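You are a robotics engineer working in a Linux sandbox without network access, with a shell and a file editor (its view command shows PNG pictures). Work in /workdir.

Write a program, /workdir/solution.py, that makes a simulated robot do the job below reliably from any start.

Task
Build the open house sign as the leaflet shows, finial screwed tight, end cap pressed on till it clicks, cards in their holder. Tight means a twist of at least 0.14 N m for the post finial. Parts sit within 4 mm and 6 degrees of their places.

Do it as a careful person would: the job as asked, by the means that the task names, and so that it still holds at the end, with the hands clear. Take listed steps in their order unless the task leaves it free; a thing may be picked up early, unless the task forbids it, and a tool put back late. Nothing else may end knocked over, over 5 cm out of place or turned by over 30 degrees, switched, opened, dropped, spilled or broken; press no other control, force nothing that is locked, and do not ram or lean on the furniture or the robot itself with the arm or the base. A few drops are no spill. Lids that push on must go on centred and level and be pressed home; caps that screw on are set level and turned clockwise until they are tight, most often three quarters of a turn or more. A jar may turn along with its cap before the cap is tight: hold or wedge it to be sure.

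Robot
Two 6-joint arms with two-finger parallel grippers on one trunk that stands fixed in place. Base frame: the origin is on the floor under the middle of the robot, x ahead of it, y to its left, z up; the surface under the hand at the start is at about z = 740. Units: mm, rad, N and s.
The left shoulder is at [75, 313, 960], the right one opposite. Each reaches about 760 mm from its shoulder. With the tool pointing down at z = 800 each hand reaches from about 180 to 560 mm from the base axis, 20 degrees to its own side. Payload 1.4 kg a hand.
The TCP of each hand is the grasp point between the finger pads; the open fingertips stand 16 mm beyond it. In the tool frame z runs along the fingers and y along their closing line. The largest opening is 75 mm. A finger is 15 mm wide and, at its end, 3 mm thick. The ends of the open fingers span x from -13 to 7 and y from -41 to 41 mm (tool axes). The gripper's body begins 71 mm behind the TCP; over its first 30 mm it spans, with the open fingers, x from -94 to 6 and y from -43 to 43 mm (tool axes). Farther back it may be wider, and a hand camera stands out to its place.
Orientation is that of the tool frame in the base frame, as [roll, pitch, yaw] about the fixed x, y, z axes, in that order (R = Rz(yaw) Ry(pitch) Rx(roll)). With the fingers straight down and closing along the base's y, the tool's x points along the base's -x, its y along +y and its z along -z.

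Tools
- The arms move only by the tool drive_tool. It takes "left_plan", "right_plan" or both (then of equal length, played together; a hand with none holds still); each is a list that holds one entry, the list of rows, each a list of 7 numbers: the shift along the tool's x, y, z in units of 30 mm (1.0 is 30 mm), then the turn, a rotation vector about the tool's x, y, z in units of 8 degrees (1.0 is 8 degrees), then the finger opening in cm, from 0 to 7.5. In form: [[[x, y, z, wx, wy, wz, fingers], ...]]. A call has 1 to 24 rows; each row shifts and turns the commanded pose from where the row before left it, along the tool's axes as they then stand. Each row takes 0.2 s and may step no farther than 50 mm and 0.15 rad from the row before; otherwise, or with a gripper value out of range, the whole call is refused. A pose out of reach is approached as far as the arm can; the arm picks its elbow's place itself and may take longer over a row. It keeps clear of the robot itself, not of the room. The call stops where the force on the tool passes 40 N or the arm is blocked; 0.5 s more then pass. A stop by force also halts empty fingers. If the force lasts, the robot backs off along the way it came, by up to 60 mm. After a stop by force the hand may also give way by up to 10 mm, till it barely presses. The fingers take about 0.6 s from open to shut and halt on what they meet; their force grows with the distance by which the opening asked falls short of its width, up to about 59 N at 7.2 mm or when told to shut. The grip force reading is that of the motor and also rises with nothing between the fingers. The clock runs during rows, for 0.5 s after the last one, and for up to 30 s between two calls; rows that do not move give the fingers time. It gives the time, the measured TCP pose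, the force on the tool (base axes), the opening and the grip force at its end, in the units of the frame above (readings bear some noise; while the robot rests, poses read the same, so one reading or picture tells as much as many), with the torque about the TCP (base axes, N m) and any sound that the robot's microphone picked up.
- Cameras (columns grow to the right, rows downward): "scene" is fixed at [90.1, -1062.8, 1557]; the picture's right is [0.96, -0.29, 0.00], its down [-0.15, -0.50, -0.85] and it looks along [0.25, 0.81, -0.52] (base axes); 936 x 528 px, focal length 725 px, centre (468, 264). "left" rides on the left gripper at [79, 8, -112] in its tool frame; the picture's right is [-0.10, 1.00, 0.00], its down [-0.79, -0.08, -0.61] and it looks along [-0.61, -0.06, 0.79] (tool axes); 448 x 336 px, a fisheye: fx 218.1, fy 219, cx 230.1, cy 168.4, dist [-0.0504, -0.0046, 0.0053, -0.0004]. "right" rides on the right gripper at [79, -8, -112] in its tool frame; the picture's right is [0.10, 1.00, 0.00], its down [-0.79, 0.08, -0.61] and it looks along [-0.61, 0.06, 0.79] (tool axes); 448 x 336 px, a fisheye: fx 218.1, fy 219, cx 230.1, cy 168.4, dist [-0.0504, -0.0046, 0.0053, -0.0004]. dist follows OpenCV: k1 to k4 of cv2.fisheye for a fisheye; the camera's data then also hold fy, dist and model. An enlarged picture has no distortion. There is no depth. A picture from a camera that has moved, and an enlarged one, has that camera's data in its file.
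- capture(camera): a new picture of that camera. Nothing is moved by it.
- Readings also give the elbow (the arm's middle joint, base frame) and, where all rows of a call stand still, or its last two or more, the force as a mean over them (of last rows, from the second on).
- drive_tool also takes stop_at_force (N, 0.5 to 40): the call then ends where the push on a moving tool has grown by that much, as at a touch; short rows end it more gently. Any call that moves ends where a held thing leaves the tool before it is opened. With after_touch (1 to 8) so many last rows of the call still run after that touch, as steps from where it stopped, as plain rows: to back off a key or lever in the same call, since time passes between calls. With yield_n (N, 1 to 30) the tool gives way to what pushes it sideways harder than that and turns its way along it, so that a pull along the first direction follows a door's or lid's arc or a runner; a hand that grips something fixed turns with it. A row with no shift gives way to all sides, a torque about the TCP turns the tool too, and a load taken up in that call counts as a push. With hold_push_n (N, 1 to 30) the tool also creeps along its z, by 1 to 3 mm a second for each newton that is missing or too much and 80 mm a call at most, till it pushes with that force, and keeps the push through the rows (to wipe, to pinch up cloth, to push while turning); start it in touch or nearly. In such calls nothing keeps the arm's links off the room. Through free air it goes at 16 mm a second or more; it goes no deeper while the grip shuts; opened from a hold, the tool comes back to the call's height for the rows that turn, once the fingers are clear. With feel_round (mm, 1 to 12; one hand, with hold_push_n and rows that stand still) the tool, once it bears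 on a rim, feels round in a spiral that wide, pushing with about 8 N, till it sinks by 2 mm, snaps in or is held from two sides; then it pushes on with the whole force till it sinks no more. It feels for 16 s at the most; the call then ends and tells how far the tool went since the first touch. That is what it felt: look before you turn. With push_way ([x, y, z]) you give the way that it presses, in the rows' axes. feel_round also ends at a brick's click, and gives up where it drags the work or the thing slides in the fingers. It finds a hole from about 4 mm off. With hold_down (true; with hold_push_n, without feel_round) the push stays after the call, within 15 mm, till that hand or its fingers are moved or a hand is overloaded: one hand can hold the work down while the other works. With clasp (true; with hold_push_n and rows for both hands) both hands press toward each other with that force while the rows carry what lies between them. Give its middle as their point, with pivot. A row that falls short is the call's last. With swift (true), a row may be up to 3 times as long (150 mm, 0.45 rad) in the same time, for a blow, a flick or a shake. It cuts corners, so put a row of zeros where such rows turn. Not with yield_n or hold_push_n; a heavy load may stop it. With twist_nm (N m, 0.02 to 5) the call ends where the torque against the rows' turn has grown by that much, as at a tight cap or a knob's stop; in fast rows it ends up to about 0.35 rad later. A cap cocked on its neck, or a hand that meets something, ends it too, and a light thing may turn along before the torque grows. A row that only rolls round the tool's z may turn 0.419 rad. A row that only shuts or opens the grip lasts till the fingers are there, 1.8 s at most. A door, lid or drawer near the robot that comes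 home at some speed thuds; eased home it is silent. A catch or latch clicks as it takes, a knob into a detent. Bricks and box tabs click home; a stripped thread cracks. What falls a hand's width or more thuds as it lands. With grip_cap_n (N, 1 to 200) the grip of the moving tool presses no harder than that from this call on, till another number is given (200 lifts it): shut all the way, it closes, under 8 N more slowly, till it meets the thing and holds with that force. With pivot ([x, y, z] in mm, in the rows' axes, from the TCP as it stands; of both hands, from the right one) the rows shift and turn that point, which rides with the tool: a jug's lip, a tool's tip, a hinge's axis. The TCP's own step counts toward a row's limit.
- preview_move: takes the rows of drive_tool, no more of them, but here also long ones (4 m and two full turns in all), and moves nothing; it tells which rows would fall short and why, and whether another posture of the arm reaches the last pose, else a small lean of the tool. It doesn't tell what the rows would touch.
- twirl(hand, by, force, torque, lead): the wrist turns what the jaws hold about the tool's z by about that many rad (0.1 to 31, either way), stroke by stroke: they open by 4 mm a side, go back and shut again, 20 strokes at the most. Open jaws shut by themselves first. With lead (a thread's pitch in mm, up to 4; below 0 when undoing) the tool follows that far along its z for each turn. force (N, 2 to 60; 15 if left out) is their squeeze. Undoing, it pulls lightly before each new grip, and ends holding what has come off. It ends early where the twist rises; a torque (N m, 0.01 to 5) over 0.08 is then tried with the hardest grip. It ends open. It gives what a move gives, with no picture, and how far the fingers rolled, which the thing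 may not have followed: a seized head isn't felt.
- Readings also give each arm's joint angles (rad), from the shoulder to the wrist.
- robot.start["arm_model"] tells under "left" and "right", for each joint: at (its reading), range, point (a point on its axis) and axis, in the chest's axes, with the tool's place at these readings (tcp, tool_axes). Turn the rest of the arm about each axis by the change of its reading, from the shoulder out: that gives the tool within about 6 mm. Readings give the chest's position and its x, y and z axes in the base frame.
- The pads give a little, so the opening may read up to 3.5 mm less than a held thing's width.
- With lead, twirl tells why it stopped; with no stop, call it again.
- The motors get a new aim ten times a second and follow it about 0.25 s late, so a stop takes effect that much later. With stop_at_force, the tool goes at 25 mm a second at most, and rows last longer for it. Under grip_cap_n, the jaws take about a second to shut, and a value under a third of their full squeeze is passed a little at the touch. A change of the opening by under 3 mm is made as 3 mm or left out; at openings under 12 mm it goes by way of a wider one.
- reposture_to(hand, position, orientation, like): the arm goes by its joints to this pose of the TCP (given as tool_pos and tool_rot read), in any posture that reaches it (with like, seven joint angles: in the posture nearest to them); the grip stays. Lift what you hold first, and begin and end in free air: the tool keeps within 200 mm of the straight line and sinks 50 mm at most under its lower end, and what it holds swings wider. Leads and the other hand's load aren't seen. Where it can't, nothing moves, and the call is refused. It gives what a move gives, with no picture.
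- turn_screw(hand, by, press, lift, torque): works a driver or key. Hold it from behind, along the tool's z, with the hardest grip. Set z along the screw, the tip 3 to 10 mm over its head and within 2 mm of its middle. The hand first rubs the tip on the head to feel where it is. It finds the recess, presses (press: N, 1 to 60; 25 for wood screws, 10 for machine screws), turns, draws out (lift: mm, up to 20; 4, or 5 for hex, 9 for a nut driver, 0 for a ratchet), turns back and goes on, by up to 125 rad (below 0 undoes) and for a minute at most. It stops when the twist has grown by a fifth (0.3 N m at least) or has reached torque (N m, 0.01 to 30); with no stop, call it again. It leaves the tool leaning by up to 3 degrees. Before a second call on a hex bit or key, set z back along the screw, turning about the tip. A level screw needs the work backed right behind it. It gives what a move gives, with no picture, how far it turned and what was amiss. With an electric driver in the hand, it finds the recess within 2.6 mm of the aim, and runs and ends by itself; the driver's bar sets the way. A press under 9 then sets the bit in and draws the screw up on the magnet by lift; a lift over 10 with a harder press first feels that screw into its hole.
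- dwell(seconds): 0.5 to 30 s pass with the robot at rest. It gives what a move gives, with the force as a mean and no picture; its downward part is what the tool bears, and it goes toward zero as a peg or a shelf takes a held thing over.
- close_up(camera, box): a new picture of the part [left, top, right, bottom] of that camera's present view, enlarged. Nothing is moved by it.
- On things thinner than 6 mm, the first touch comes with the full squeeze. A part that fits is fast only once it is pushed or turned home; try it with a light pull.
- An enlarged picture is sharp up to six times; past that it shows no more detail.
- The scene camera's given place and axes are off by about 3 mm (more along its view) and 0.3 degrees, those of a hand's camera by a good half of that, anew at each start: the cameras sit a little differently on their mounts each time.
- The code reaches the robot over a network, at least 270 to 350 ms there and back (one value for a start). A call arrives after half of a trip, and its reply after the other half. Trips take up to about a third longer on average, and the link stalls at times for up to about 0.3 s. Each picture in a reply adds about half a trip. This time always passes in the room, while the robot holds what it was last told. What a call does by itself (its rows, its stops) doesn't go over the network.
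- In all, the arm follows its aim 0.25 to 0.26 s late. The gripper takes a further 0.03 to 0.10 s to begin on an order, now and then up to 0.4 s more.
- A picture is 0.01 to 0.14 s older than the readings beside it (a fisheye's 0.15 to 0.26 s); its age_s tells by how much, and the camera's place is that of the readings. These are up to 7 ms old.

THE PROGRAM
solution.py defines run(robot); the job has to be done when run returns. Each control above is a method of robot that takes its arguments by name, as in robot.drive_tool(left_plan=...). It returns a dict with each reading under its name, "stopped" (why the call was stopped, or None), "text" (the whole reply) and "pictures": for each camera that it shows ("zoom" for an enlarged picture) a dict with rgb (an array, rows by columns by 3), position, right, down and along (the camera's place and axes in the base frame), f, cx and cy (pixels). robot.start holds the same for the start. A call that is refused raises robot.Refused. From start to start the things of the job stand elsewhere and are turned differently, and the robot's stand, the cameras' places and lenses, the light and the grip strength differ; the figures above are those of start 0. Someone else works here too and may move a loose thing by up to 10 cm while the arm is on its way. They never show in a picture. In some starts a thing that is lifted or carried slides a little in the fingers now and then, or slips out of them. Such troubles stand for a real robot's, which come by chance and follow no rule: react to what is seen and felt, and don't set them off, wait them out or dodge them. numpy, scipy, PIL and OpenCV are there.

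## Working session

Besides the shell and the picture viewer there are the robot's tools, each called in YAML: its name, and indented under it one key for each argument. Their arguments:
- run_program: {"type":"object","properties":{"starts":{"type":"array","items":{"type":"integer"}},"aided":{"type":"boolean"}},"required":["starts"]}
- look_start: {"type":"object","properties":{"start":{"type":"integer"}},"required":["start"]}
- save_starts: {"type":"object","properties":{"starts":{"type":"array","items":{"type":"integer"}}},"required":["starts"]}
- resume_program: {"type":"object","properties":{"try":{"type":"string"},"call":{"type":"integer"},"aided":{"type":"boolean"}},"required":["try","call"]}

Start 0 reads:
time_s: 0.0
left_tool_pos: [229.4, 493.4, 962.6]
left_tool_rot: [3.14, -0.011, -3.133]
left_contact_force: [0.7, 0.5, -0.9]
left_torque: [0.01, 0.03, -0.01]
left_finger_gap: 75.0
left_grip_force: 0.1
left_joint angles: [-0.733, 0.07, 0.0, 1.824, 1.255, 1.58, -0.723]
left_elbow: [89.0, 325.9, 1223.0]
right_tool_pos: [270.8, -47.2, 996.4]
right_tool_rot: [3.141, 0.009, -3.136]
right_contact_force: [-0.5, -0.8, -0.8]
right_torque: [0.04, -0.03, 0.03]
right_finger_gap: 75.0
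right_grip_force: 0.1
right_joint angles: [0.785, 0.335, 0.0, 1.365, 1.435, 1.576, 0.778]
right_elbow: [135.9, -224.0, 1209.1]
chest position: [-0.0, -0.1, 960.1]
chest axes: [[1.0, -0.0004, 0.0], [0.0004, 1.0, 0.0], [0.0, 0.0, 1.0]]
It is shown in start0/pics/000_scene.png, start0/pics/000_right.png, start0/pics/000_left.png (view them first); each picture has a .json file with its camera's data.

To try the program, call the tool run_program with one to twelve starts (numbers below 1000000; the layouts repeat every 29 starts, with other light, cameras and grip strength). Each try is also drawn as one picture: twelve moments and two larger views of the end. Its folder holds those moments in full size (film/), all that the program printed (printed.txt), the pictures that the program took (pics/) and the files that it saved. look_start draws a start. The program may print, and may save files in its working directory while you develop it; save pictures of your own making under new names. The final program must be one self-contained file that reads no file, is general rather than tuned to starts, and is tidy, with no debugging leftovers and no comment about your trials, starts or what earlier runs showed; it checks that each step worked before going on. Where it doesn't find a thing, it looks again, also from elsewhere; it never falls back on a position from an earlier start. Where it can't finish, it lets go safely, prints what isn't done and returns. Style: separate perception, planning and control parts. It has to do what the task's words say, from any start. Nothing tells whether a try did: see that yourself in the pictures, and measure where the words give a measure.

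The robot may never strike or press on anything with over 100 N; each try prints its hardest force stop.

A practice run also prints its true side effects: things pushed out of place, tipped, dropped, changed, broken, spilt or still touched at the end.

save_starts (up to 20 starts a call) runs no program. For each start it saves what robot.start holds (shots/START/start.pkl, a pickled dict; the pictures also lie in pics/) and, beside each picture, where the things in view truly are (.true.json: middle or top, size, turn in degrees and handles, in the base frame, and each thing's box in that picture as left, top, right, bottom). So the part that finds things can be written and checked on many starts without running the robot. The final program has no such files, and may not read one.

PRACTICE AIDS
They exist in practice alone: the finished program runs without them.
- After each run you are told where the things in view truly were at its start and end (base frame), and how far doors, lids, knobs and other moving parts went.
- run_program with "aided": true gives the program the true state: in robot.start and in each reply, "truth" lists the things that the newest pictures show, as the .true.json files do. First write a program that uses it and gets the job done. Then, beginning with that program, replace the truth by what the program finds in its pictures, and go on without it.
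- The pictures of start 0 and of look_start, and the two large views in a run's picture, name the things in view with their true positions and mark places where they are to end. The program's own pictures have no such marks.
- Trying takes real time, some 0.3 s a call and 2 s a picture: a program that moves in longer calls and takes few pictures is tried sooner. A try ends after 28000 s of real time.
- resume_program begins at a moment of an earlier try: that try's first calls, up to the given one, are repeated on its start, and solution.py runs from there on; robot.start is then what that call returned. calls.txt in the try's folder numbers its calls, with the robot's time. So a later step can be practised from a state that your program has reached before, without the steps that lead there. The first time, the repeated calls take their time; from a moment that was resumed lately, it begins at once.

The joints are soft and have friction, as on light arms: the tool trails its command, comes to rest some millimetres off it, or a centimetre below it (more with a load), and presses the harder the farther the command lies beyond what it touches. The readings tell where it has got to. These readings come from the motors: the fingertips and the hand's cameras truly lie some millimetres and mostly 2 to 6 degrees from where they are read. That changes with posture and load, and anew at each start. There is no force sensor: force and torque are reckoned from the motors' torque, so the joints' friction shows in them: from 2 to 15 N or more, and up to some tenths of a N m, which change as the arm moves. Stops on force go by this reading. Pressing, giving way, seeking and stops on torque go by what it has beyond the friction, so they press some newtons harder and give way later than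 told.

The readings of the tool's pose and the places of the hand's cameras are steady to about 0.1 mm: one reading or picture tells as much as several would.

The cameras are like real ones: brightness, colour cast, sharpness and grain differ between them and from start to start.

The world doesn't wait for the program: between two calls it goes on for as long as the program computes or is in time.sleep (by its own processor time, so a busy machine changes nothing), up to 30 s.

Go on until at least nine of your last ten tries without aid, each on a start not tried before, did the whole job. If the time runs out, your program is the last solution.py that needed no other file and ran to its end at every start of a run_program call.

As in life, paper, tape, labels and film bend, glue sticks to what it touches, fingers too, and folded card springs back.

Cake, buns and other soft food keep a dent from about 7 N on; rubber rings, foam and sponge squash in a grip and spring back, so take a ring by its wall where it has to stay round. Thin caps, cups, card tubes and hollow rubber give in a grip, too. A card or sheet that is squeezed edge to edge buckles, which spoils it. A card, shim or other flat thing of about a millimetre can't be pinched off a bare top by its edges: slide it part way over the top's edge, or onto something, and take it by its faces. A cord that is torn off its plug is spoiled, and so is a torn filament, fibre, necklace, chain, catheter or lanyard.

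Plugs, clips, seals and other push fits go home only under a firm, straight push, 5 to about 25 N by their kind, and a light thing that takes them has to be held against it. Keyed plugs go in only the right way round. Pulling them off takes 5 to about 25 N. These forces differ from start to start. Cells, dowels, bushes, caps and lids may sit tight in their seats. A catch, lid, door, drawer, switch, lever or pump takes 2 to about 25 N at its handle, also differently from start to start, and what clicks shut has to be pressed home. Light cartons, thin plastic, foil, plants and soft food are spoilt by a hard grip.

```bash
cd /workdir; ls -laR . | head -50; cat start0/pics/*.json; nproc; free -g; python3 -V
```

```text
.:
total 16
drwxr-xr-x  4 agent agent 4096 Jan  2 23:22 .
drwxr-xr-x 22 root  root  4096 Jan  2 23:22 ..
drwxr-xr-x  2 agent agent 4096 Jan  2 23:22 pics
drwxr-xr-x  3 agent agent 4096 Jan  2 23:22 start0

./pics:
total 8
drwxr-xr-x 2 agent agent 4096 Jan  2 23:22 .
drwxr-xr-x 4 agent agent 4096 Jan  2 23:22 ..

./start0:
total 12
drwxr-xr-x 3 agent agent 4096 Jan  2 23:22 .
drwxr-xr-x 4 agent agent 4096 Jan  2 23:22 ..
drwxr-xr-x 2 agent agent 4096 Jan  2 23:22 pics

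./start0/pics:
total 1148
drwxr-xr-x 2 agent agent   4096 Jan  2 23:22 .
drwxr-xr-x 3 agent agent   4096 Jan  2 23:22 ..
-rw-r--r-- 1 agent agent    275 Jan  1  1970 000_left.json
-rw-r--r-- 1 agent agent 194185 Jan  1  1970 000_left.png
-rw-r--r-- 1 agent agent    274 Jan  1  1970 000_right.json
-rw-r--r-- 1 agent agent 220754 Jan  1  1970 000_right.png
-rw-r--r-- 1 agent agent    196 Jan  1  1970 000_scene.json
-rw-r--r-- 1 agent agent 737109 Jan  1  1970 000_scene.png
{"position": [151.3, 500.4, 1076.2], "right": [0.0883, 0.9961, 0.0004], "down": [0.7946, -0.0708, 0.6029], "along": [0.6007, -0.0528, -0.7977], "f": 218.1, "cx": 230.1, "cy": 168.4, "fy": 219.0, "dist": [-0.0504, -0.0046, 0.0053, -0.0004], "model": "fisheye", "age_s": 0.225}{"position": [191.9, -56.9, 1108.6], "right": [-0.1036, 0.9946, -0.0005], "down": [0.781, 0.0817, 0.6191], "along": [0.6157, 0.0637, -0.7853], "f": 218.1, "cx": 230.1, "cy": 168.4, "fy": 219.0, "dist": [-0.0504, -0.0046, 0.0053, -0.0004], "model": "fisheye", "age_s": 0.179}{"position": [90.1, -1062.8, 1557.0], "right": [0.9556, -0.2946, 0.0], "down": [-0.1544, -0.5009, -0.8516], "along": [0.2509, 0.8138, -0.5241], "f": 725.3, "cx": 468.0, "cy": 264.0, "age_s": 0.09}2
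               total        used        free      shared  buff/cache   available
Mem:               3           0           3           0           0           3
Swap:              0           0           0
Python 3.13.15
```

View /workdir/start0/pics/000_scene.png

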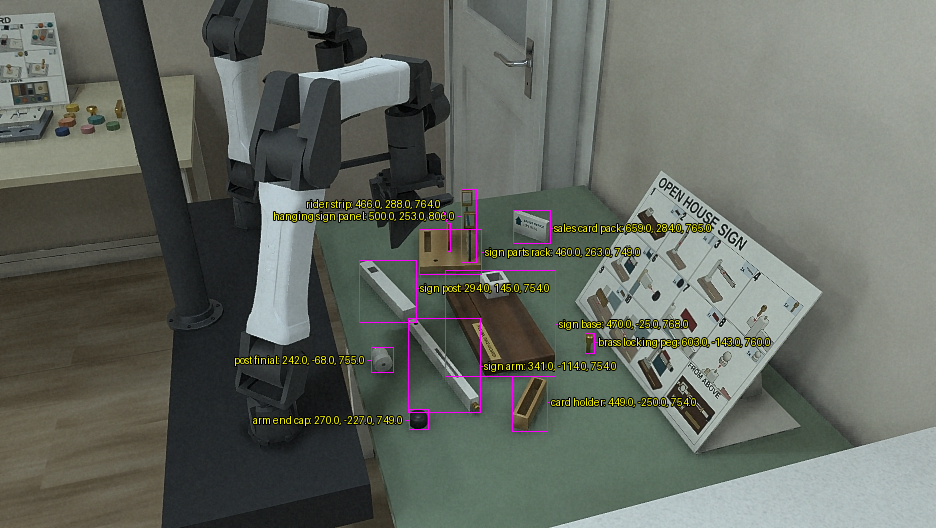

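View /workdir/start0/pics/000_right.png

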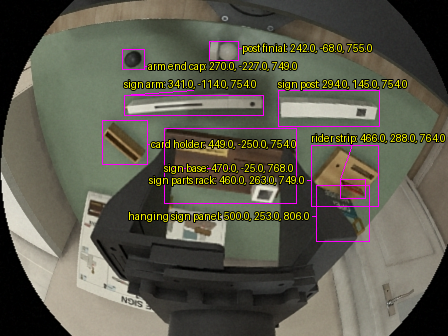

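View /workdir/start0/pics/000_left.png

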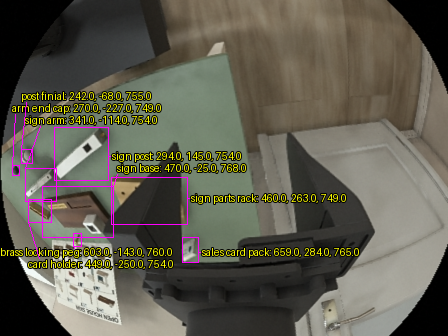

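save_starts:
  starts: [0,1,2,3,4,5,6,7,8,9,10,11,12,13,14]

```text
shots/0: start.pkl, pics/000_scene.true.json, pics/000_right.true.json, pics/000_left.true.json
shots/1: start.pkl, pics/000_scene.true.json, pics/000_right.true.json, pics/000_left.true.json
shots/2: start.pkl, pics/000_scene.true.json, pics/000_right.true.json, pics/000_left.true.json
shots/3: start.pkl, pics/000_scene.true.json, pics/000_right.true.json, pics/000_left.true.json
shots/4: start.pkl, pics/000_scene.true.json, pics/000_right.true.json, pics/000_left.true.json
shots/5: start.pkl, pics/000_scene.true.json, pics/000_right.true.json, pics/000_left.true.json
shots/6: start.pkl, pics/000_scene.true.json, pics/000_right.true.json, pics/000_left.true.json
shots/7: start.pkl, pics/000_scene.true.json, pics/000_right.true.json, pics/000_left.true.json
shots/8: start.pkl, pics/000_scene.true.json, pics/000_right.true.json, pics/000_left.true.json
shots/9: start.pkl, pics/000_scene.true.json, pics/000_right.true.json, pics/000_left.true.json
shots/10: start.pkl, pics/000_scene.true.json, pics/000_right.true.json, pics/000_left.true.json
shots/11: start.pkl, pics/000_scene.true.json, pics/000_right.true.json, pics/000_left.true.json
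shots/12: start.pkl, pics/000_scene.true.json, pics/000_right.true.json, pics/000_left.true.json
shots/13: start.pkl, pics/000_scene.true.json, pics/000_right.true.json, pics/000_left.true.json
shots/14: start.pkl, pics/000_scene.true.json, pics/000_right.true.json, pics/000_left.true.json
```

```bash
cd /workdir; cat > solution.py <<'EOF'
from PIL import Image
def run(robot):
    print(robot.start.keys())
    print(robot.start['text'])
    print(robot.start['arm_model'])
    print(robot.start.get('truth'))
    print([m for m in dir(robot)])
    for i,box in enumerate([[560,160,840,460],[620,180,740,280],[690,220,830,330],[570,250,700,350],[640,290,790,390],[600,320,760,460],[400,170,560,290],[430,250,610,390],[350,250,500,440],[490,370,570,440]]):
        r=robot.close_up(camera='scene',box=box)
        p=r['pictures']['zoom']
        print(r['text'], p['rgb'].shape, {k:v for k,v in p.items() if k!='rgb'})
EOF
```

```text
(no output)
```

run_program:
  starts: [0]
  aided: true

```text
start 0: the program ran to its end; ended at 5 s after 10 calls; force stops 0; side effects: none; picture: runs/002_start0/film.png
truly, at the start (base frame, mm): sign post middle [294.0, 145.0, 754.0], turned -76.0 degrees; sign arm middle [341.0, -114.0, 754.0], turned -79.0 degrees; brass locking peg middle [603.0, -143.0, 760.0], turned 43.0 degrees; hanging sign panel middle [500.0, 253.0, 806.0], turned -104.0 degrees; rider strip middle [466.0, 288.0, 764.0], turned -104.0 degrees; card holder middle [449.0, -250.0, 754.0], turned 50.0 degrees; sales card pack middle [659.0, 284.0, 765.0], turned 125.0 degrees; arm end cap middle [270.0, -227.0, 749.0], turned -50.0 degrees; post finial middle [242.0, -68.0, 755.0], turned -176.0 degrees; sign base middle [470.0, -25.0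, 768.0], turned -90.0 degrees; sign parts rack middle [460.0, 263.0, 749.0], turned -104.0 degrees
truly, at the end (base frame, mm): sign post middle [294.0, 145.0, 754.0], turned -76.0 degrees; sign arm middle [341.0, -114.0, 754.0], turned -79.0 degrees; brass locking peg middle [603.0, -143.0, 760.0], turned 43.0 degrees; hanging sign panel middle [500.0, 253.0, 806.0], turned -104.0 degrees; rider strip middle [466.0, 288.0, 764.0], turned -104.0 degrees; card holder middle [449.0, -250.0, 754.0], turned 50.0 degrees; sales card pack middle [659.0, 284.0, 765.0], turned 125.0 degrees; arm end cap middle [270.0, -227.0, 749.0], turned -50.0 degrees; post finial middle [242.0, -68.0, 755.0], turned -176.0 degrees; sign base middle [470.0, -25.0, 768.0], turned -90.0 degrees; sign parts rack middle [460.0, 263.0, 749.0], turned -104.0 degrees
9, -0.8516]), 'along': array([ 0.2509,  0.8138, -0.5241]), 'f': 3829.8, 'cx': -651.4, 'cy': 443.5, 'age_s': 0.092}
4.80 times; it has an f, cx and cy of its own (528, 936, 3) {'position': array([   90.1, -1062.8,  1557. ]), 'right': array([ 0.9556, -0.2946,  0.    ]), 'down': array([-0.1544, -0.5009, -0.8516]), 'along': array([ 0.2509,  0.8138, -0.5241]), 'f': 3481.6, 'cx': -933.6, 'cy': 211.2, 'age_s': 0.061}
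5.28 times; it has an f, cx and cy of its own (528, 936, 3) {'position': array([   90.1, -1062.8,  1557. ]), 'right': array([ 0.9556, -0.2946,  0.    ]), 'down': array([-0.1544, -0.5009, -0.8516]), 'along': array([ 0.2509,  0.8138, -0.5241]), 'f': 3829.8, 'cx': -413.8, 'cy': 73.9, 'age_s': 0.061}
5.28 times; it has an f, cx and cy of its own (528, 936, 3) {'position': array([   90.1, -1062.8,  1557. ]), 'right': array([ 0.9556, -0.2946,  0.    ]), 'down': array([-0.1544, -0.5009, -0.8516]), 'along': array([ 0.2509,  0.8138, -0.5241]), 'f': 3829.8, 'cx': -836.2, 'cy': -137.3, 'age_s': 0.074}
3.77 times; it has an f, cx and cy of its own (528, 936, 3) {'position': array([   90.1, -1062.8,  1557. ]), 'right': array([ 0.9556, -0.2946,  0.    ]), 'down': array([-0.1544, -0.5009, -0.8516]), 'along': array([ 0.2509,  0.8138, -0.5241]), 'f': 2735.5, 'cx': -331.5, 'cy': -211.2, 'age_s': 0.09}
4.40 times; it has an f, cx and cy of its own (528, 936, 3) {'position': array([   90.1, -1062.8,  1557. ]), 'right': array([ 0.9556, -0.2946,  0.    ]), 'down': array([-0.1544, -0.5009, -0.8516]), 'along': array([ 0.2509,  0.8138, -0.5241]), 'f': 3191.5, 'cx': 415.2, 'cy': 413.6, 'age_s': 0.082}
3.77 times; it has an f, cx and cy of its own (528, 936, 3) {'position': array([   90.1, -1062.8,  1557. ]), 'right': array([ 0.9556, -0.2946,  0.    ]), 'down': array([-0.1544, -0.5009, -0.8516]), 'along': array([ 0.2509,  0.8138, -0.5241]), 'f': 2735.5, 'cx': 271.9, 'cy': 52.8, 'age_s': 0.072}
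2.78 times; it has an f, cx and cy of its own (528, 936, 3) {'position': array([   90.1, -1062.8,  1557. ]), 'right': array([ 0.9556, -0.2946,  0.    ]), 'down': array([-0.1544, -0.5009, -0.8516]), 'along': array([ 0.2509,  0.8138, -0.5241]), 'f': 2015.7, 'cx': 587.5, 'cy': 38.9, 'age_s': 0.075}
7.54 times; it has an f, cx and cy of its own (528, 936, 3) {'position': array([   90.1, -1062.8,  1557. ]), 'right': array([ 0.9556, -0.2946,  0.    ]), 'down': array([-0.1544, -0.5009, -0.8516]), 'along': array([ 0.2509,  0.8138, -0.5241]), 'f': 5471.1, 'cx': 0.3, 'cy': -799.5, 'age_s': 0.067}
```

```bash
cd /workdir; ls -R runs | head -60; head -c 9000 runs/002_start0/printed.txt; cat shots/0/pics/000_scene.true.json
```

```text
runs:
002_start0

runs/002_start0:
calls.txt
film
film.png
pics
printed.txt
solution.py

runs/002_start0/film:
00_0s.png
01_0s.png
02_0s.png
03_0s.png
04_0s.png
05_0s.png
06_5s.png
07_5s.png
08_5s.png
09_5s.png
10_5s.png
11_5s.png

runs/002_start0/pics:
000_left.json
000_left.png
000_right.json
000_right.png
000_scene.json
000_scene.png
001_zoom.json
001_zoom.png
002_zoom.json
002_zoom.png
003_zoom.json
003_zoom.png
004_zoom.json
004_zoom.png
005_zoom.json
005_zoom.png
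006_zoom.json
006_zoom.png
007_zoom.json
007_zoom.png
008_zoom.json
008_zoom.png
009_zoom.json
009_zoom.png
010_zoom.json
010_zoom.png
dict_keys(['stopped', 'text', 'time_s', 'left_tool_pos', 'left_tool_rot', 'left_contact_force', 'left_torque', 'left_finger_gap', 'left_grip_force', 'left_joint angles', 'left_elbow', 'right_tool_pos', 'right_tool_rot', 'right_contact_force', 'right_torque', 'right_finger_gap', 'right_grip_force', 'right_joint angles', 'right_elbow', 'chest position', 'chest axes', 'truth', 'pictures', 'arm_model'])
time_s: 0.0
left_tool_pos: [229.4, 493.4, 962.6]
left_tool_rot: [3.14, -0.011, -3.133]
left_contact_force: [0.7, 0.5, -0.9]
left_torque: [0.01, 0.03, -0.01]
left_finger_gap: 75.0
left_grip_force: 0.1
left_joint angles: [-0.733, 0.07, 0.0, 1.824, 1.255, 1.58, -0.723]
left_elbow: [89.0, 325.9, 1223.0]
right_tool_pos: [270.8, -47.2, 996.4]
right_tool_rot: [3.141, 0.009, -3.136]
right_contact_force: [-0.5, -0.8, -0.8]
right_torque: [0.04, -0.03, 0.03]
right_finger_gap: 75.0
right_grip_force: 0.1
right_joint angles: [0.785, 0.335, 0.0, 1.365, 1.435, 1.576, 0.778]
right_elbow: [135.9, -224.0, 1209.1]
chest position: [-0.0, -0.1, 960.1]
chest axes: [[1.0, -0.0004, 0.0], [0.0004, 1.0, 0.0], [0.0, 0.0, 1.0]]
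{'left': {'at': [-0.73269, 0.07051, 0.0, 1.82369, 1.25437, 1.57987, -0.72309], 'range': [[-2.58309, 3.01942], [-1.53589, 2.05949], [0.0, 0.0], [0.03491, 3.05433], [-1.53589, 1.53589], [0.03491, 3.10669], [-2.05949, 2.05949]], 'point': [[60.0, 300.0, -40.9], [74.9, 313.4, 0.0], [74.9, 313.4, 0.0], [88.7, 325.8, 263.3], [275.6, 493.9, 242.4], [304.5, 520.0, 168.1], [274.8, 493.7, 133.1]], 'axis': [[0.0, 0.0, -1.0], [-0.6689, 0.7434, 0.0], [0.0, 0.0, 0.0], [-0.6689, 0.7434, 0.0], [-0.6689, 0.7434, 0.0], [0.7433, 0.6689, -0.0071], [0.0113, -0.0019, 0.9999]], 'slides': [False, False, False, False, False, False, False], 'tcp': [229.3, 493.5, 2.6], 'tool_axes': [[-0.9999, -0.0096, 0.0113], [-0.0096, 1.0, 0.0021], [-0.0113, 0.0019, -0.9999]]}, 'right': {'at': [0.7847, 0.3358, 0.0, 1.36502, 1.43396, 1.57638, 0.77824], 'range': [[-2.58309, 3.01942], [-1.53589, 2.05949], [0.0, 0.0], [0.03491, 3.05433], [-1.53589, 1.53589], [0.03491, 3.10669], [-2.05949, 2.05949]], 'point': [[60.0, -300.0, -40.9], [74.1, -285.8, 0.0], [74.1, -285.8, 0.0], [135.7, -224.4, 249.3], [313.1, -47.2, 277.0], [341.4, -19.0, 203.3], [313.8, -46.9, 167.7]], 'axis': [[0.0, 0.0, 1.0], [-0.7066, 0.7076, 0.0], [0.0, 0.0, 0.0], [-0.7066, 0.7076, 0.0], [-0.7066, 0.7076, 0.0], [-0.7076, -0.7066, -0.0069], [0.0088, 0.0009, -1.0]], 'slides': [False, False, False, False, False, False, False], 'tcp': [270.9, -47.0, 36.3], 'tool_axes': [[-0.9999, -0.0064, -0.0088], [-0.0064, 1.0, 0.0009], [0.0088, 0.0009, -1.0]]}}
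[{'name': 'sign post', 'centre': [294.0, 145.0, 754.0], 'size': [28.0, 28.0, 211.0], 'yaw': -76.0, 'tilt': 90, 'foot_top_z': [740.0, 768.0]}, {'name': 'sign arm', 'centre': [341.0, -114.0, 754.0], 'size': [28.0, 16.0, 252.0], 'yaw': -79.0, 'tilt': 90, 'foot_top_z': [740.0, 768.0]}, {'name': 'brass locking peg', 'centre': [603.0, -143.0, 760.0], 'size': [16.0, 16.0, 40.0], 'yaw': 43.0, 'tilt': 0, 'foot_top_z': [740.0, 780.0]}, {'name': 'hanging sign panel', 'centre': [500.0, 253.0, 806.0], 'size': [130.0, 25.0, 123.0], 'yaw': -104.0, 'tilt': 0, 'foot_top_z': [744.0, 867.0]}, {'name': 'rider strip', 'centre': [466.0, 288.0, 764.0], 'size': [84.0, 5.0, 32.0], 'yaw': -104.0, 'tilt': 0, 'foot_top_z': [748.0, 780.0]}, {'name': 'card holder', 'centre': [449.0, -250.0, 754.0], 'size': [98.0, 26.0, 28.0], 'yaw': 50.0, 'tilt': 0, 'foot_top_z': [740.0, 768.0]}, {'name': 'sales card pack', 'centre': [659.0, 284.0, 765.0], 'size': [89.0, 13.0, 51.0], 'yaw': 125.0, 'tilt': 0, 'foot_top_z': [740.0, 791.0]}, {'name': 'arm end cap', 'centre': [270.0, -227.0, 749.0], 'size': [30.0, 30.0, 19.0], 'yaw': -50.0, 'tilt': 0, 'foot_top_z': [740.0, 759.0]}, {'name': 'post finial', 'centre': [242.0, -68.0, 755.0], 'size': [32.0, 32.0, 42.0], 'yaw': -176.0, 'tilt': 90, 'foot_top_z': [734.0, 776.0]}, {'name': 'sign base', 'centre': [470.0, -25.0, 768.0], 'size': [260.0, 130.0, 56.0], 'yaw': -90.0, 'tilt': 0, 'foot_top_z': [740.0, 796.0]}, {'name': 'sign parts rack', 'centre': [460.0, 263.0, 749.0], 'size': [160.0, 130.0, 18.0], 'yaw': -104.0, 'tilt': 0, 'foot_top_z': [740.0, 758.0]}]
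['Refused', '__class__', '__copy__', '__deepcopy__', '__delattr__', '__dict__', '__dir__', '__doc__', '__eq__', '__firstlineno__', '__format__', '__ge__', '__getattr__', '__getattribute__', '__getstate__', '__gt__', '__hash__', '__init__', '__init_subclass__', '__le__', '__lt__', '__module__', '__ne__', '__new__', '__reduce__', '__reduce_ex__', '__repr__', '__setattr__', '__sizeof__', '__static_attributes__', '__str__', '__subclasshook__', '__weakref__', '_answer', '_n', 'start']
1.76 times; it has an f, cx and cy of its own (528, 936, 3) {'position': array([   90.1, -1062.8,  1557. ]), 'right': array([ 0.9556, -0.2946,  0.    ]), 'down': array([-0.1544, -0.5009, -0.8516]), 'along': array([ 0.2509,  0.8138, -0.5241]), 'f': 1276.6, 'cx': 112.3, 'cy': 183.0, 'age_s': 0.079}
5.28 times; it has an f, cx and cy of its own (528, 936, 3) {'position': array([   90.1, -1062.8,  1557. ]), 'right': array([ 0.9556, -0.2946,  0.    ]), 'down': array([-0.1544, -0.5009, -0.8516]), 'along': array([ 0.2509,  0.8138, -0.5241]), 'f': 3829.8, 'cx': -651.4, 'cy': 443.5, 'age_s': 0.092}
4.80 times; it has an f, cx and cy of its own (528, 936, 3) {'position': array([   90.1, -1062.8,  1557. ]), 'right': array([ 0.9556, -0.2946,  0.    ]), 'down': array([-0.1544, -0.5009, -0.8516]), 'along': array([ 0.2509,  0.8138, -0.5241]), 'f': 3481.6, 'cx': -933.6, 'cy': 211.2, 'age_s': 0.061}
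5.28 times; it has an f, cx and cy of its own (528, 936, 3) {'position': array([   90.1, -1062.8,  1557. ]), 'right': array([ 0.9556, -0.2946,  0.    ]), 'down': array([-0.1544, -0.5009, -0.8516]), 'along': array([ 0.2509,  0.8138, -0.5241]), 'f': 3829.8, 'cx': -413.8, 'cy': 73.9, 'age_s': 0.061}
5.28 times; it has an f, cx and cy of its own (528, 936, 3) {'position': array([   90.1, -1062.8,  1557. ]), 'right': array([ 0.9556, -0.2946,  0.    ]), 'down': array([-0.1544, -0.5009, -0.8516]), 'along': array([ 0.2509,  0.8138, -0.5241]), 'f': 3829.8, 'cx': -836.2, 'cy': -137.3, 'age_s': 0.074}
3.77 times; it has an f, cx and cy of its own (528, 936, 3) {'position': array([   90.1, -1062.8,  1557. ]), 'right': array([ 0.9556, -0.2946,  0.    ]), 'down': array([-0.1544, -0.5009, -0.8516]), 'along': array([ 0.2509,  0.8138, -0.5241]), 'f': 2735.5, 'cx': -331.5, 'cy': -211.2, 'age_s': 0.09}
4.40 times; it has an f, cx and cy of its own (528, 936, 3) {'position': array([   90.1, -1062.8,  1557. ]), 'right': array([ 0.9556, -0.2946,  0.    ]), 'down': array([-0.1544, -0.5009, -0.8516]), 'along': array([ 0.2509,  0.8138, -0.5241]), 'f': 3191.5, 'cx': 415.2, 'cy': 413.6, 'age_s': 0.082}
3.77 times; it has an f, cx and cy of its own (528, 936, 3) {'position': array([   90.1, -1062.8,  1557. ]), 'right': array([ 0.9556, -0.2946,  0.    ]), 'down': array([-0.1544, -0.5009, -0.8516]), 'along': array([ 0.2509,  0.8138, -0.5241]), 'f': 2735.5, 'cx': 271.9, 'cy': 52.8, 'age_s': 0.072}
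2.78 times; it has an f, cx and cy of its own (528, 936, 3) {'position': array([   90.1, -1062.8,  1557. ]), 'right': array([ 0.9556, -0.2946,  0.    ]), 'down': array([-0.1544, -0.5009, -0.8516]), 'along': array([ 0.2509,  0.8138, -0.5241]), 'f': 2015.7, 'cx': 587.5, 'cy': 38.9, 'age_s': 0.075}
7.54 times; it has an f, cx and cy of its own (528, 936, 3) {'position': array([   90.1, -1062.8,  1557. ]), 'right': array([ 0.9556, -0.2946,  0.    ]), 'down': array([-0.1544, -0.5009, -0.8516]), 'along': array([ 0.2509,  0.8138, -0.5241]), 'f': 5471.1, 'cx': 0.3, 'cy': -799.5, 'age_s': 0.067}
{"time_s": 0.0, "things": [{"name": "sign post", "centre": [294.0, 145.0, 754.0], "size": [28.0, 28.0, 211.0], "yaw": -76.0, "tilt": 90, "foot_top_z": [740.0, 768.0], "box": [359, 260, 416, 322]}, {"name": "sign arm", "centre": [341.0, -114.0, 754.0], "size": [28.0, 16.0, 252.0], "yaw": -79.0, "tilt": 90, "foot_top_z": [740.0, 768.0], "box": [408, 318, 480, 412]}, {"name": "brass locking peg", "centre": [603.0, -143.0, 760.0], "size": [16.0, 16.0, 40.0], "yaw": 43.0, "tilt": 0, "foot_top_z": [740.0, 780.0], "box": [585, 333, 594, 353]}, {"name": "hanging sign panel", "centre": [500.0, 253.0, 806.0], "size": [130.0, 25.0, 123.0], "yaw": -104.0, "tilt": 0, "foot_top_z": [744.0, 867.0], "box": [461, 189, 476, 262]}, {"name": "rider strip", "centre": [466.0, 288.0, 764.0], "size": [84.0, 5.0, 32.0], "yaw": -104.0, "tilt": 0, "foot_top_z": [748.0, 780.0], "box": [447, 223, 450, 251]}, {"name": "card holder", "centre": [449.0, -250.0, 754.0], "size": [98.0, 26.0, 28.0], "yaw": 50.0, "tilt": 0, "foot_top_z": [740.0, 768.0], "box": [512, 376, 547, 431]}, {"name": "sales card pack", "centre": [659.0, 284.0, 765.0], "size": [89.0, 13.0, 51.0], "yaw": 125.0, "tilt": 0, "foot_top_z": [740.0, 791.0],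 "box": [513, 210, 550, 243]}, {"name": "arm end cap", "centre": [270.0, -227.0, 749.0], "size": [30.0, 30.0, 19.0], "yaw": -50.0, "tilt": 0, "foot_top_z": [740.0, 759.0], "box": [409, 409, 428, 429]}, {"name": "post finial", "centre": [242.0, -68.0, 755.0], "size": [32.0, 32.0, 42.0], "yaw": -176.0, "tilt": 90, "foot_top_z": [734.0, 776.0], "box": [371, 347, 393, 372]}, {"name": "sign base", "centre": [470.0, -25.0, 768.0], "size": [260.0, 130.0, 56.0], "yaw": -90.0, "tilt": 0, "foot_top_z": [740.0, 796.0], "box": [445, 270, 555, 376]}, {"name": "sign parts rack", "centre": [460.0, 263.0, 749.0], "size": [160.0, 130.0, 18.0], "yaw": -104.0, "tilt": 0, "foot_top_z": [740.0, 758.0], "box": [419, 229, 481, 274]}]}
```

View /workdir/runs/002_start0/film.png

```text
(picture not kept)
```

View /workdir/runs/002_start0/pics/001_zoom.png

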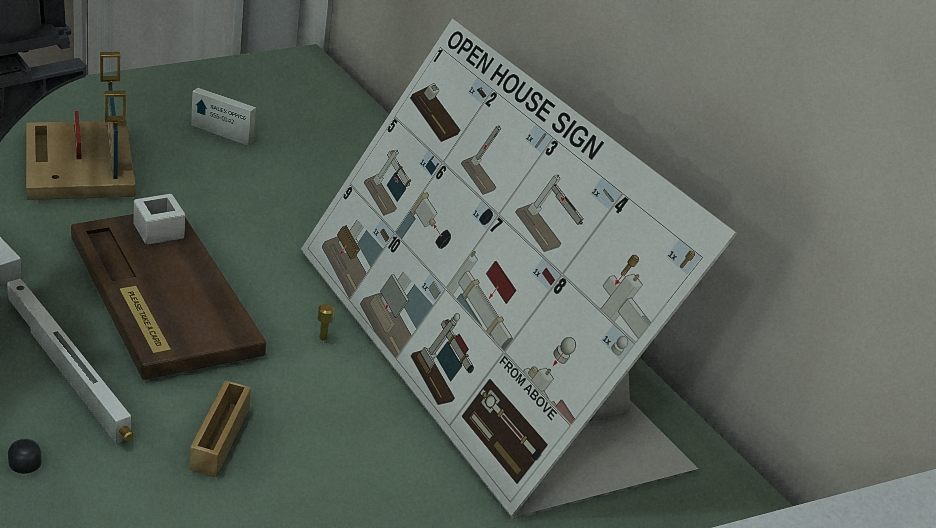

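View /workdir/runs/002_start0/pics/002_zoom.png

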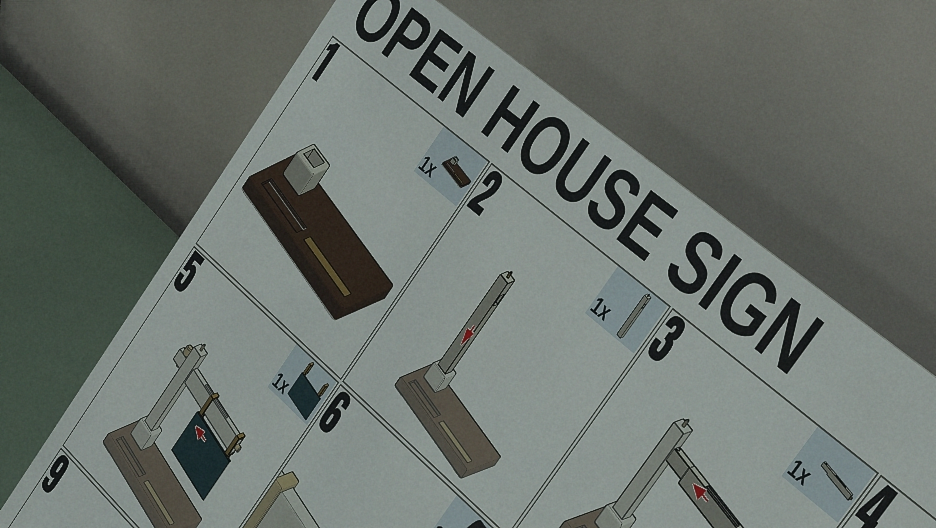

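View /workdir/runs/002_start0/pics/007_zoom.png

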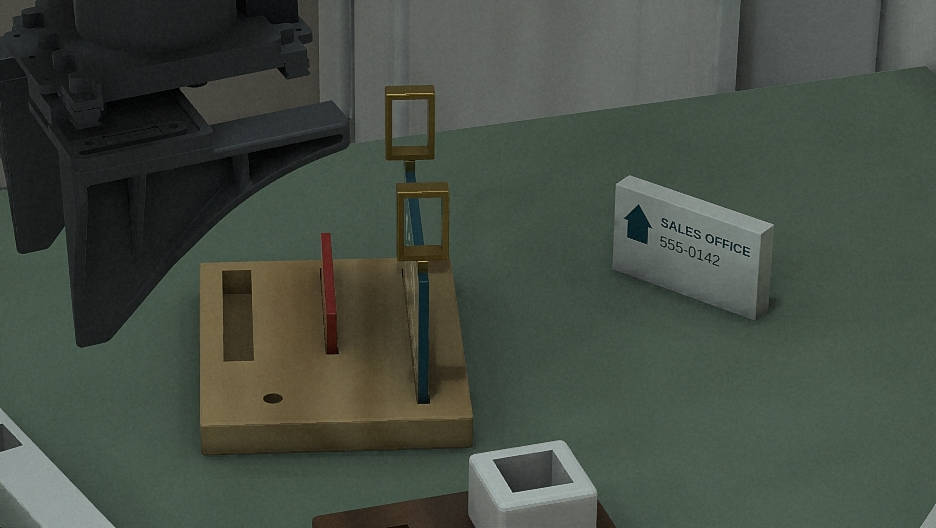

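View /workdir/runs/002_start0/pics/009_zoom.png

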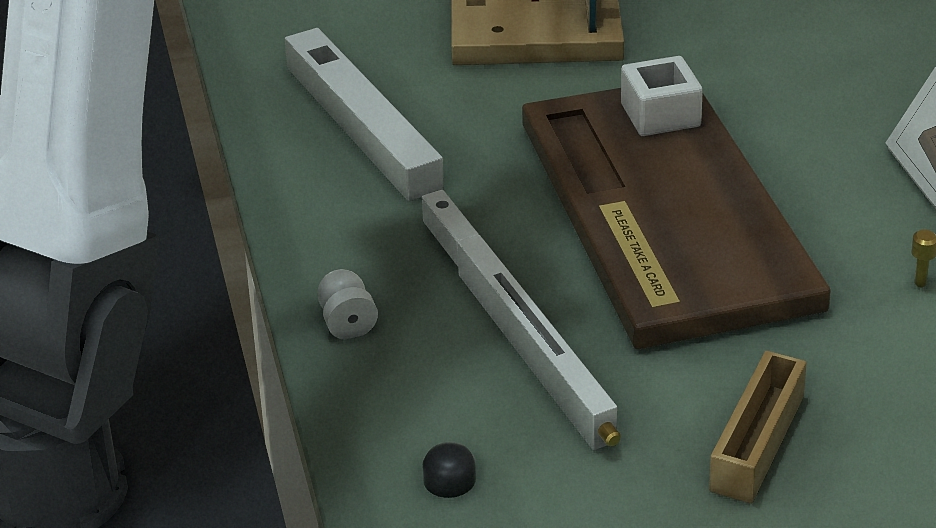

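```bash
cd /workdir; cat > sheet.py <<'EOF'
import sys
from PIL import Image, ImageDraw
def sheet(paths,out,cols=3,scale=1.0,labels=None):
    ims=[Image.open(p).convert('RGB') if isinstance(p,str) else p for p in paths]
    w=int(max(i.width for i in ims)*scale);h=int(max(i.height for i in ims)*scale)
    rows=(len(ims)+cols-1)//cols
    S=Image.new('RGB',(w*cols,h*rows))
    for k,i in enumerate(ims):
        i=i.resize((int(i.width*scale),int(i.height*scale)),Image.LANCZOS)
        d=ImageDraw.Draw(i); d.text((3,3),labels[k] if labels else (paths[k][-28:] if isinstance(paths[k],str) else str(k)),fill=(255,255,0))
        S.paste(i,((k%cols)*w,(k//cols)*h))
    S.save(out)
if __name__=='__main__':
    sheet(sys.argv[4:],sys.argv[1],int(sys.argv[2]),float(sys.argv[3]))
EOF
mkdir -p v; python3 sheet.py v/s1.png 3 0.62 $(for i in $(seq 0 14); do echo shots/$i/pics/000_scene.png; done)
python3 - <<'EOF'
import json,pickle
for i in range(15):
    s=pickle.load(open(f'/workdir/shots/{i}/start.pkl','rb'))
    p=s['pictures']['scene']
    print(i,p['position'],p['along'],p['f'],s['left_tool_pos'],s['right_tool_pos'],s['chest position'])
    T={}
    for c in ['scene','left','right']:
        for t in json.load(open(f'/workdir/shots/{i}/pics/000_{c}.true.json'))['things']: T[t['name']]=t
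    print('   ',' | '.join(f"{n.split()[-1]} {[int(x) for x in t['centre']]} {int(t['yaw'])}"+(f" t{t['tilt']}" if t['tilt'] else '') for n,t in sorted(T.items())))
EOF
```

```text
0 [   90.1 -1062.8  1557. ] [ 0.2509  0.8138 -0.5241] 725.3 [229.4, 493.4, 962.6] [270.8, -47.2, 996.4] [-0.0, -0.1, 960.1]
    cap [270, -227, 749] -50 | peg [603, -143, 760] 43 | holder [449, -250, 754] 50 | panel [500, 253, 806] -104 | finial [242, -68, 755] -176 t90 | strip [466, 288, 764] -104 | pack [659, 284, 765] 125 | arm [341, -114, 754] -79 t90 | base [470, -25, 768] -90 | rack [460, 263, 749] -104 | post [294, 145, 754] -76 t90
1 [ 230.6 -962.2 1495.5] [ 0.2786  0.6849 -0.6733] 639.3 [286.8, 418.8, 961.2] [344.0, -194.3, 963.9] [-0.1, -0.0, 960.0]
    cap [449, -359, 749] 95 | peg [332, -122, 760] 149 | holder [390, -526, 754] 82 | panel [607, 99, 806] -83 | finial [558, -358, 755] 155 t94 | strip [562, 120, 764] -83 | pack [607, -115, 765] 46 | arm [326, -295, 754] -92 t90 | base [470, -175, 768] -90 | rack [565, 94, 749] -83 | post [395, 77, 754] -85 t90
2 [  -83.  -1051.3  1738.9] [ 0.3636  0.648  -0.6692] 725.3 [268.4, 47.7, 963.8] [316.2, -237.0, 998.2] [-0.0, 0.1, 960.0]
    cap [442, -439, 749] 175 | peg [591, -171, 760] -18 | holder [530, -337, 754] 94 | panel [498, 202, 806] -58 | finial [295, -342, 755] -139 t94 | strip [448, 202, 764] -58 | pack [286, -137, 765] -83 | arm [377, -297, 754] -92 t90 | base [470, -125, 768] -90 | rack [462, 180, 749] -58 | post [326, 30, 754] -89 t90
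3 [-210.2 1116.5 1208. ] [ 0.4934 -0.8245 -0.2768] 725.3 [281.9, 180.2, 1016.9] [325.1, -82.9, 963.9] [0.1, 0.1, 959.9]
    cap [572, -108, 749] -145 | peg [498, 385, 760] 124 | holder [267, -99, 754] -95 | panel [496, 221, 806] -78 | finial [535, -233, 755] -61 t94 | strip [450, 238, 764] -78 | pack [651, 265, 765] 27 | arm [335, -188, 754] -94 t90 | base [470, -25, 768] -90 | leaflet [724, -252, 873] -86 | rack [455, 212, 749] -78 | post [308, 115, 754] -76 t90
4 [ -10.3  893.7 1638.7] [ 0.3193 -0.7419 -0.5896] 725.3 [255.6, 101.7, 1013.1] [301.7, -142.7, 1019.3] [0.1, -0.1, 960.0]
    cap [401, -251, 749] 6 | peg [634, -91, 760] -130 | holder [269, -182, 754] -110 | panel [542, 219, 806] -82 | finial [248, -82, 755] 154 t90 | strip [497, 238, 764] -82 | pack [640, 17, 765] 137 | arm [339, -243, 754] -96 t90 | base [470, -75, 768] -90 | rack [501, 213, 749] -82 | post [293, 71, 754] -59 t90
5 [  63.2 -740.1 1530.2] [ 0.3877  0.6575 -0.6461] 664.8 [334.9, 209.5, 989.4] [269.4, -55.6, 991.8] [-0.1, 0.1, 960.1]
    cap [450, -274, 749] -93 | peg [321, 241, 760] -56 | holder [567, -302, 754] 23 | panel [547, 242, 806] -87 | finial [301, -283, 755] -136 t90 | strip [503, 265, 764] -87 | pack [661, 243, 765] 174 | arm [386, -201, 754] -93 t90 | base [520, -75, 768] -90 | rack [505, 239, 749] -87 | post [327, 95, 754] -82 t90
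6 [  -28.3 -1130.5  1677.9] [ 0.3346  0.7077 -0.6223] 725.3 [271.9, 38.6, 963.7] [371.8, -201.7, 963.6] [-0.0, -0.1, 960.0]
    cap [510, -379, 749] -50 | peg [610, -145, 760] 31 | holder [515, -479, 754] -99 | panel [624, 126, 806] -75 | finial [244, -293, 755] -132 t94 | strip [577, 140, 764] -75 | pack [704, -115, 765] 145 | arm [352, -331, 754] -87 t90 | base [470, -175, 768] -90 | leaflet [719, -456, 873] -96 | rack [584, 115, 749] -75 | post [310, 19, 754] -120 t90
7 [   73.3 -1107.8  1582.7] [ 0.2583  0.7955 -0.5481] 725.3 [326.2, 218.6, 963.9] [292.5, -404.9, 959.2] [0.0, 0.0, 960.0]
    cap [596, -40, 749] 20 | peg [296, 321, 760] 55 | holder [496, -323, 754] 78 | panel [468, 267, 806] -97 | finial [609, -171, 755] 164 t94 | strip [429, 298, 764] -97 | pack [658, 108, 765] 18 | arm [358, -130, 754] -82 t90 | base [470, 25, 768] -90 | rack [426, 272, 749] -97 | post [290, 144, 754] -91 t90
8 [ 229.5 -836.2 1455.4] [ 0.2483  0.7226 -0.6452] 579.6 [285.6, 172.2, 1027.0] [266.9, -69.9, 1013.8] [-0.2, 0.1, 960.2]
    cap [243, -260, 749] 163 | peg [583, 28, 760] -94 | holder [362, -406, 754] -134 | panel [548, 203, 806] -119 | finial [407, -328, 755] -83 t90 | strip [524, 246, 764] -119 | pack [346, 304, 765] 57 | arm [349, -169, 754] -84 t90 | base [470, -75, 768] -90 | rack [512, 223, 749] -119 | post [328, 100, 754] -72 t90
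9 [   78.3 -1406.5  1873.1] [ 0.2705  0.7723 -0.5748] 725.3 [296.4, 152.9, 1010.3] [309.6, -124.2, 963.9] [0.0, 0.0, 960.1]
    cap [680, -139, 749] 170 | peg [451, -114, 760] -161 | holder [697, 48, 754] -122 | panel [616, 225, 806] -89 | finial [476, -239, 755] -162 t90 | strip [573, 250, 764] -89 | pack [468, 87, 765] 73 | arm [393, -191, 754] -81 t90 | base [570, -25, 768] -90 | rack [574, 224, 749] -89 | post [387, 138, 754] -96 t90
10 [-172.4 -976.7 2283.6] [ 0.3529  0.5177 -0.7794] 725.3 [321.3, 227.6, 963.6] [288.7, -415.4, 960.6] [-0.1, 0.0, 959.8]
    cap [413, -376, 749] 137 | peg [534, 163, 760] 63 | holder [608, -280, 754] 97 | panel [473, 172, 806] -83 | finial [607, -69, 755] -8 t94 | strip [428, 193, 764] -83 | pack [552, 308, 765] 148 | arm [287, -129, 754] -62 t90 | base [470, -75, 768] -90 | rack [432, 167, 749] -83 | post [309, 113, 754] -84 t90
11 [ 149.3  881.4 1747.3] [ 0.2527 -0.6711 -0.6969] 725.3 [305.0, 253.1, 963.2] [292.7, -414.1, 963.1] [0.0, 0.0, 960.1]
    cap [537, -415, 749] 96 | peg [617, 272, 760] 75 | holder [617, -326, 754] 92 | panel [550, 301, 806] -83 | finial [619, -187, 755] -1 t90 | strip [506, 322, 764] -83 | pack [542, 207, 765] -178 | arm [407, -109, 754] -99 t90 | base [520, 25, 768] -90 | rack [509, 297, 749] -83 | post [315, 91, 754] -82 t90
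12 [-222.5  462.3 1496.3] [ 0.6192 -0.4998 -0.6057] 725.3 [352.9, 177.6, 963.8] [274.1, -440.0, 986.1] [0.1, -0.0, 960.0]
    cap [246, -290, 749] -5 | peg [342, 227, 760] -164 | holder [549, -297, 754] -113 | panel [616, 179, 806] -103 | finial [488, -407, 755] -91 t90 | strip [581, 214, 764] -103 | pack [449, 231, 765] -73 | arm [377, -198, 754] -91 t90 | base [470, -75, 768] -90 | rack [575, 188, 749] -103 | post [246, 60, 754] -90 t90
13 [  300.  -1059.2  1444.9] [ 0.2116  0.7805 -0.5883] 689.2 [290.7, 409.1, 984.3] [325.5, -223.9, 988.6] [0.1, 0.1, 960.0]
    cap [525, -394, 749] -81 | peg [386, -174, 760] 23 | holder [661, -282, 754] 116 | panel [544, 104, 806] -73 | finial [286, -324, 755] -150 t90 | strip [496, 116, 764] -73 | pack [696, 20, 765] 43 | arm [390, -427, 754] -89 t90 | base [520, -225, 768] -90 | rack [504, 91, 749] -73 | post [325, -69, 754] -100 t90
14 [ 124.4   -7.6 2181. ] [ 0.2215 -0.0563 -0.9735] 725.3 [285.4, 175.0, 1014.6] [282.1, -424.8, 961.5] [-0.0, -0.1, 960.1]
    cap [353, -264, 749] -63 | peg [636, 213, 760] -9 | holder [629, -275, 754] -147 | panel [579, 222, 806] -90 | finial [507, -349, 755] -86 t90 | strip [537, 248, 764] -90 | pack [333, 292, 765] -150 | arm [423, -159, 754] -87 t90 | base [520, -25, 768] -90 | rack [537, 222, 749] -90 | post [363, 108, 754] -108 t90
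```

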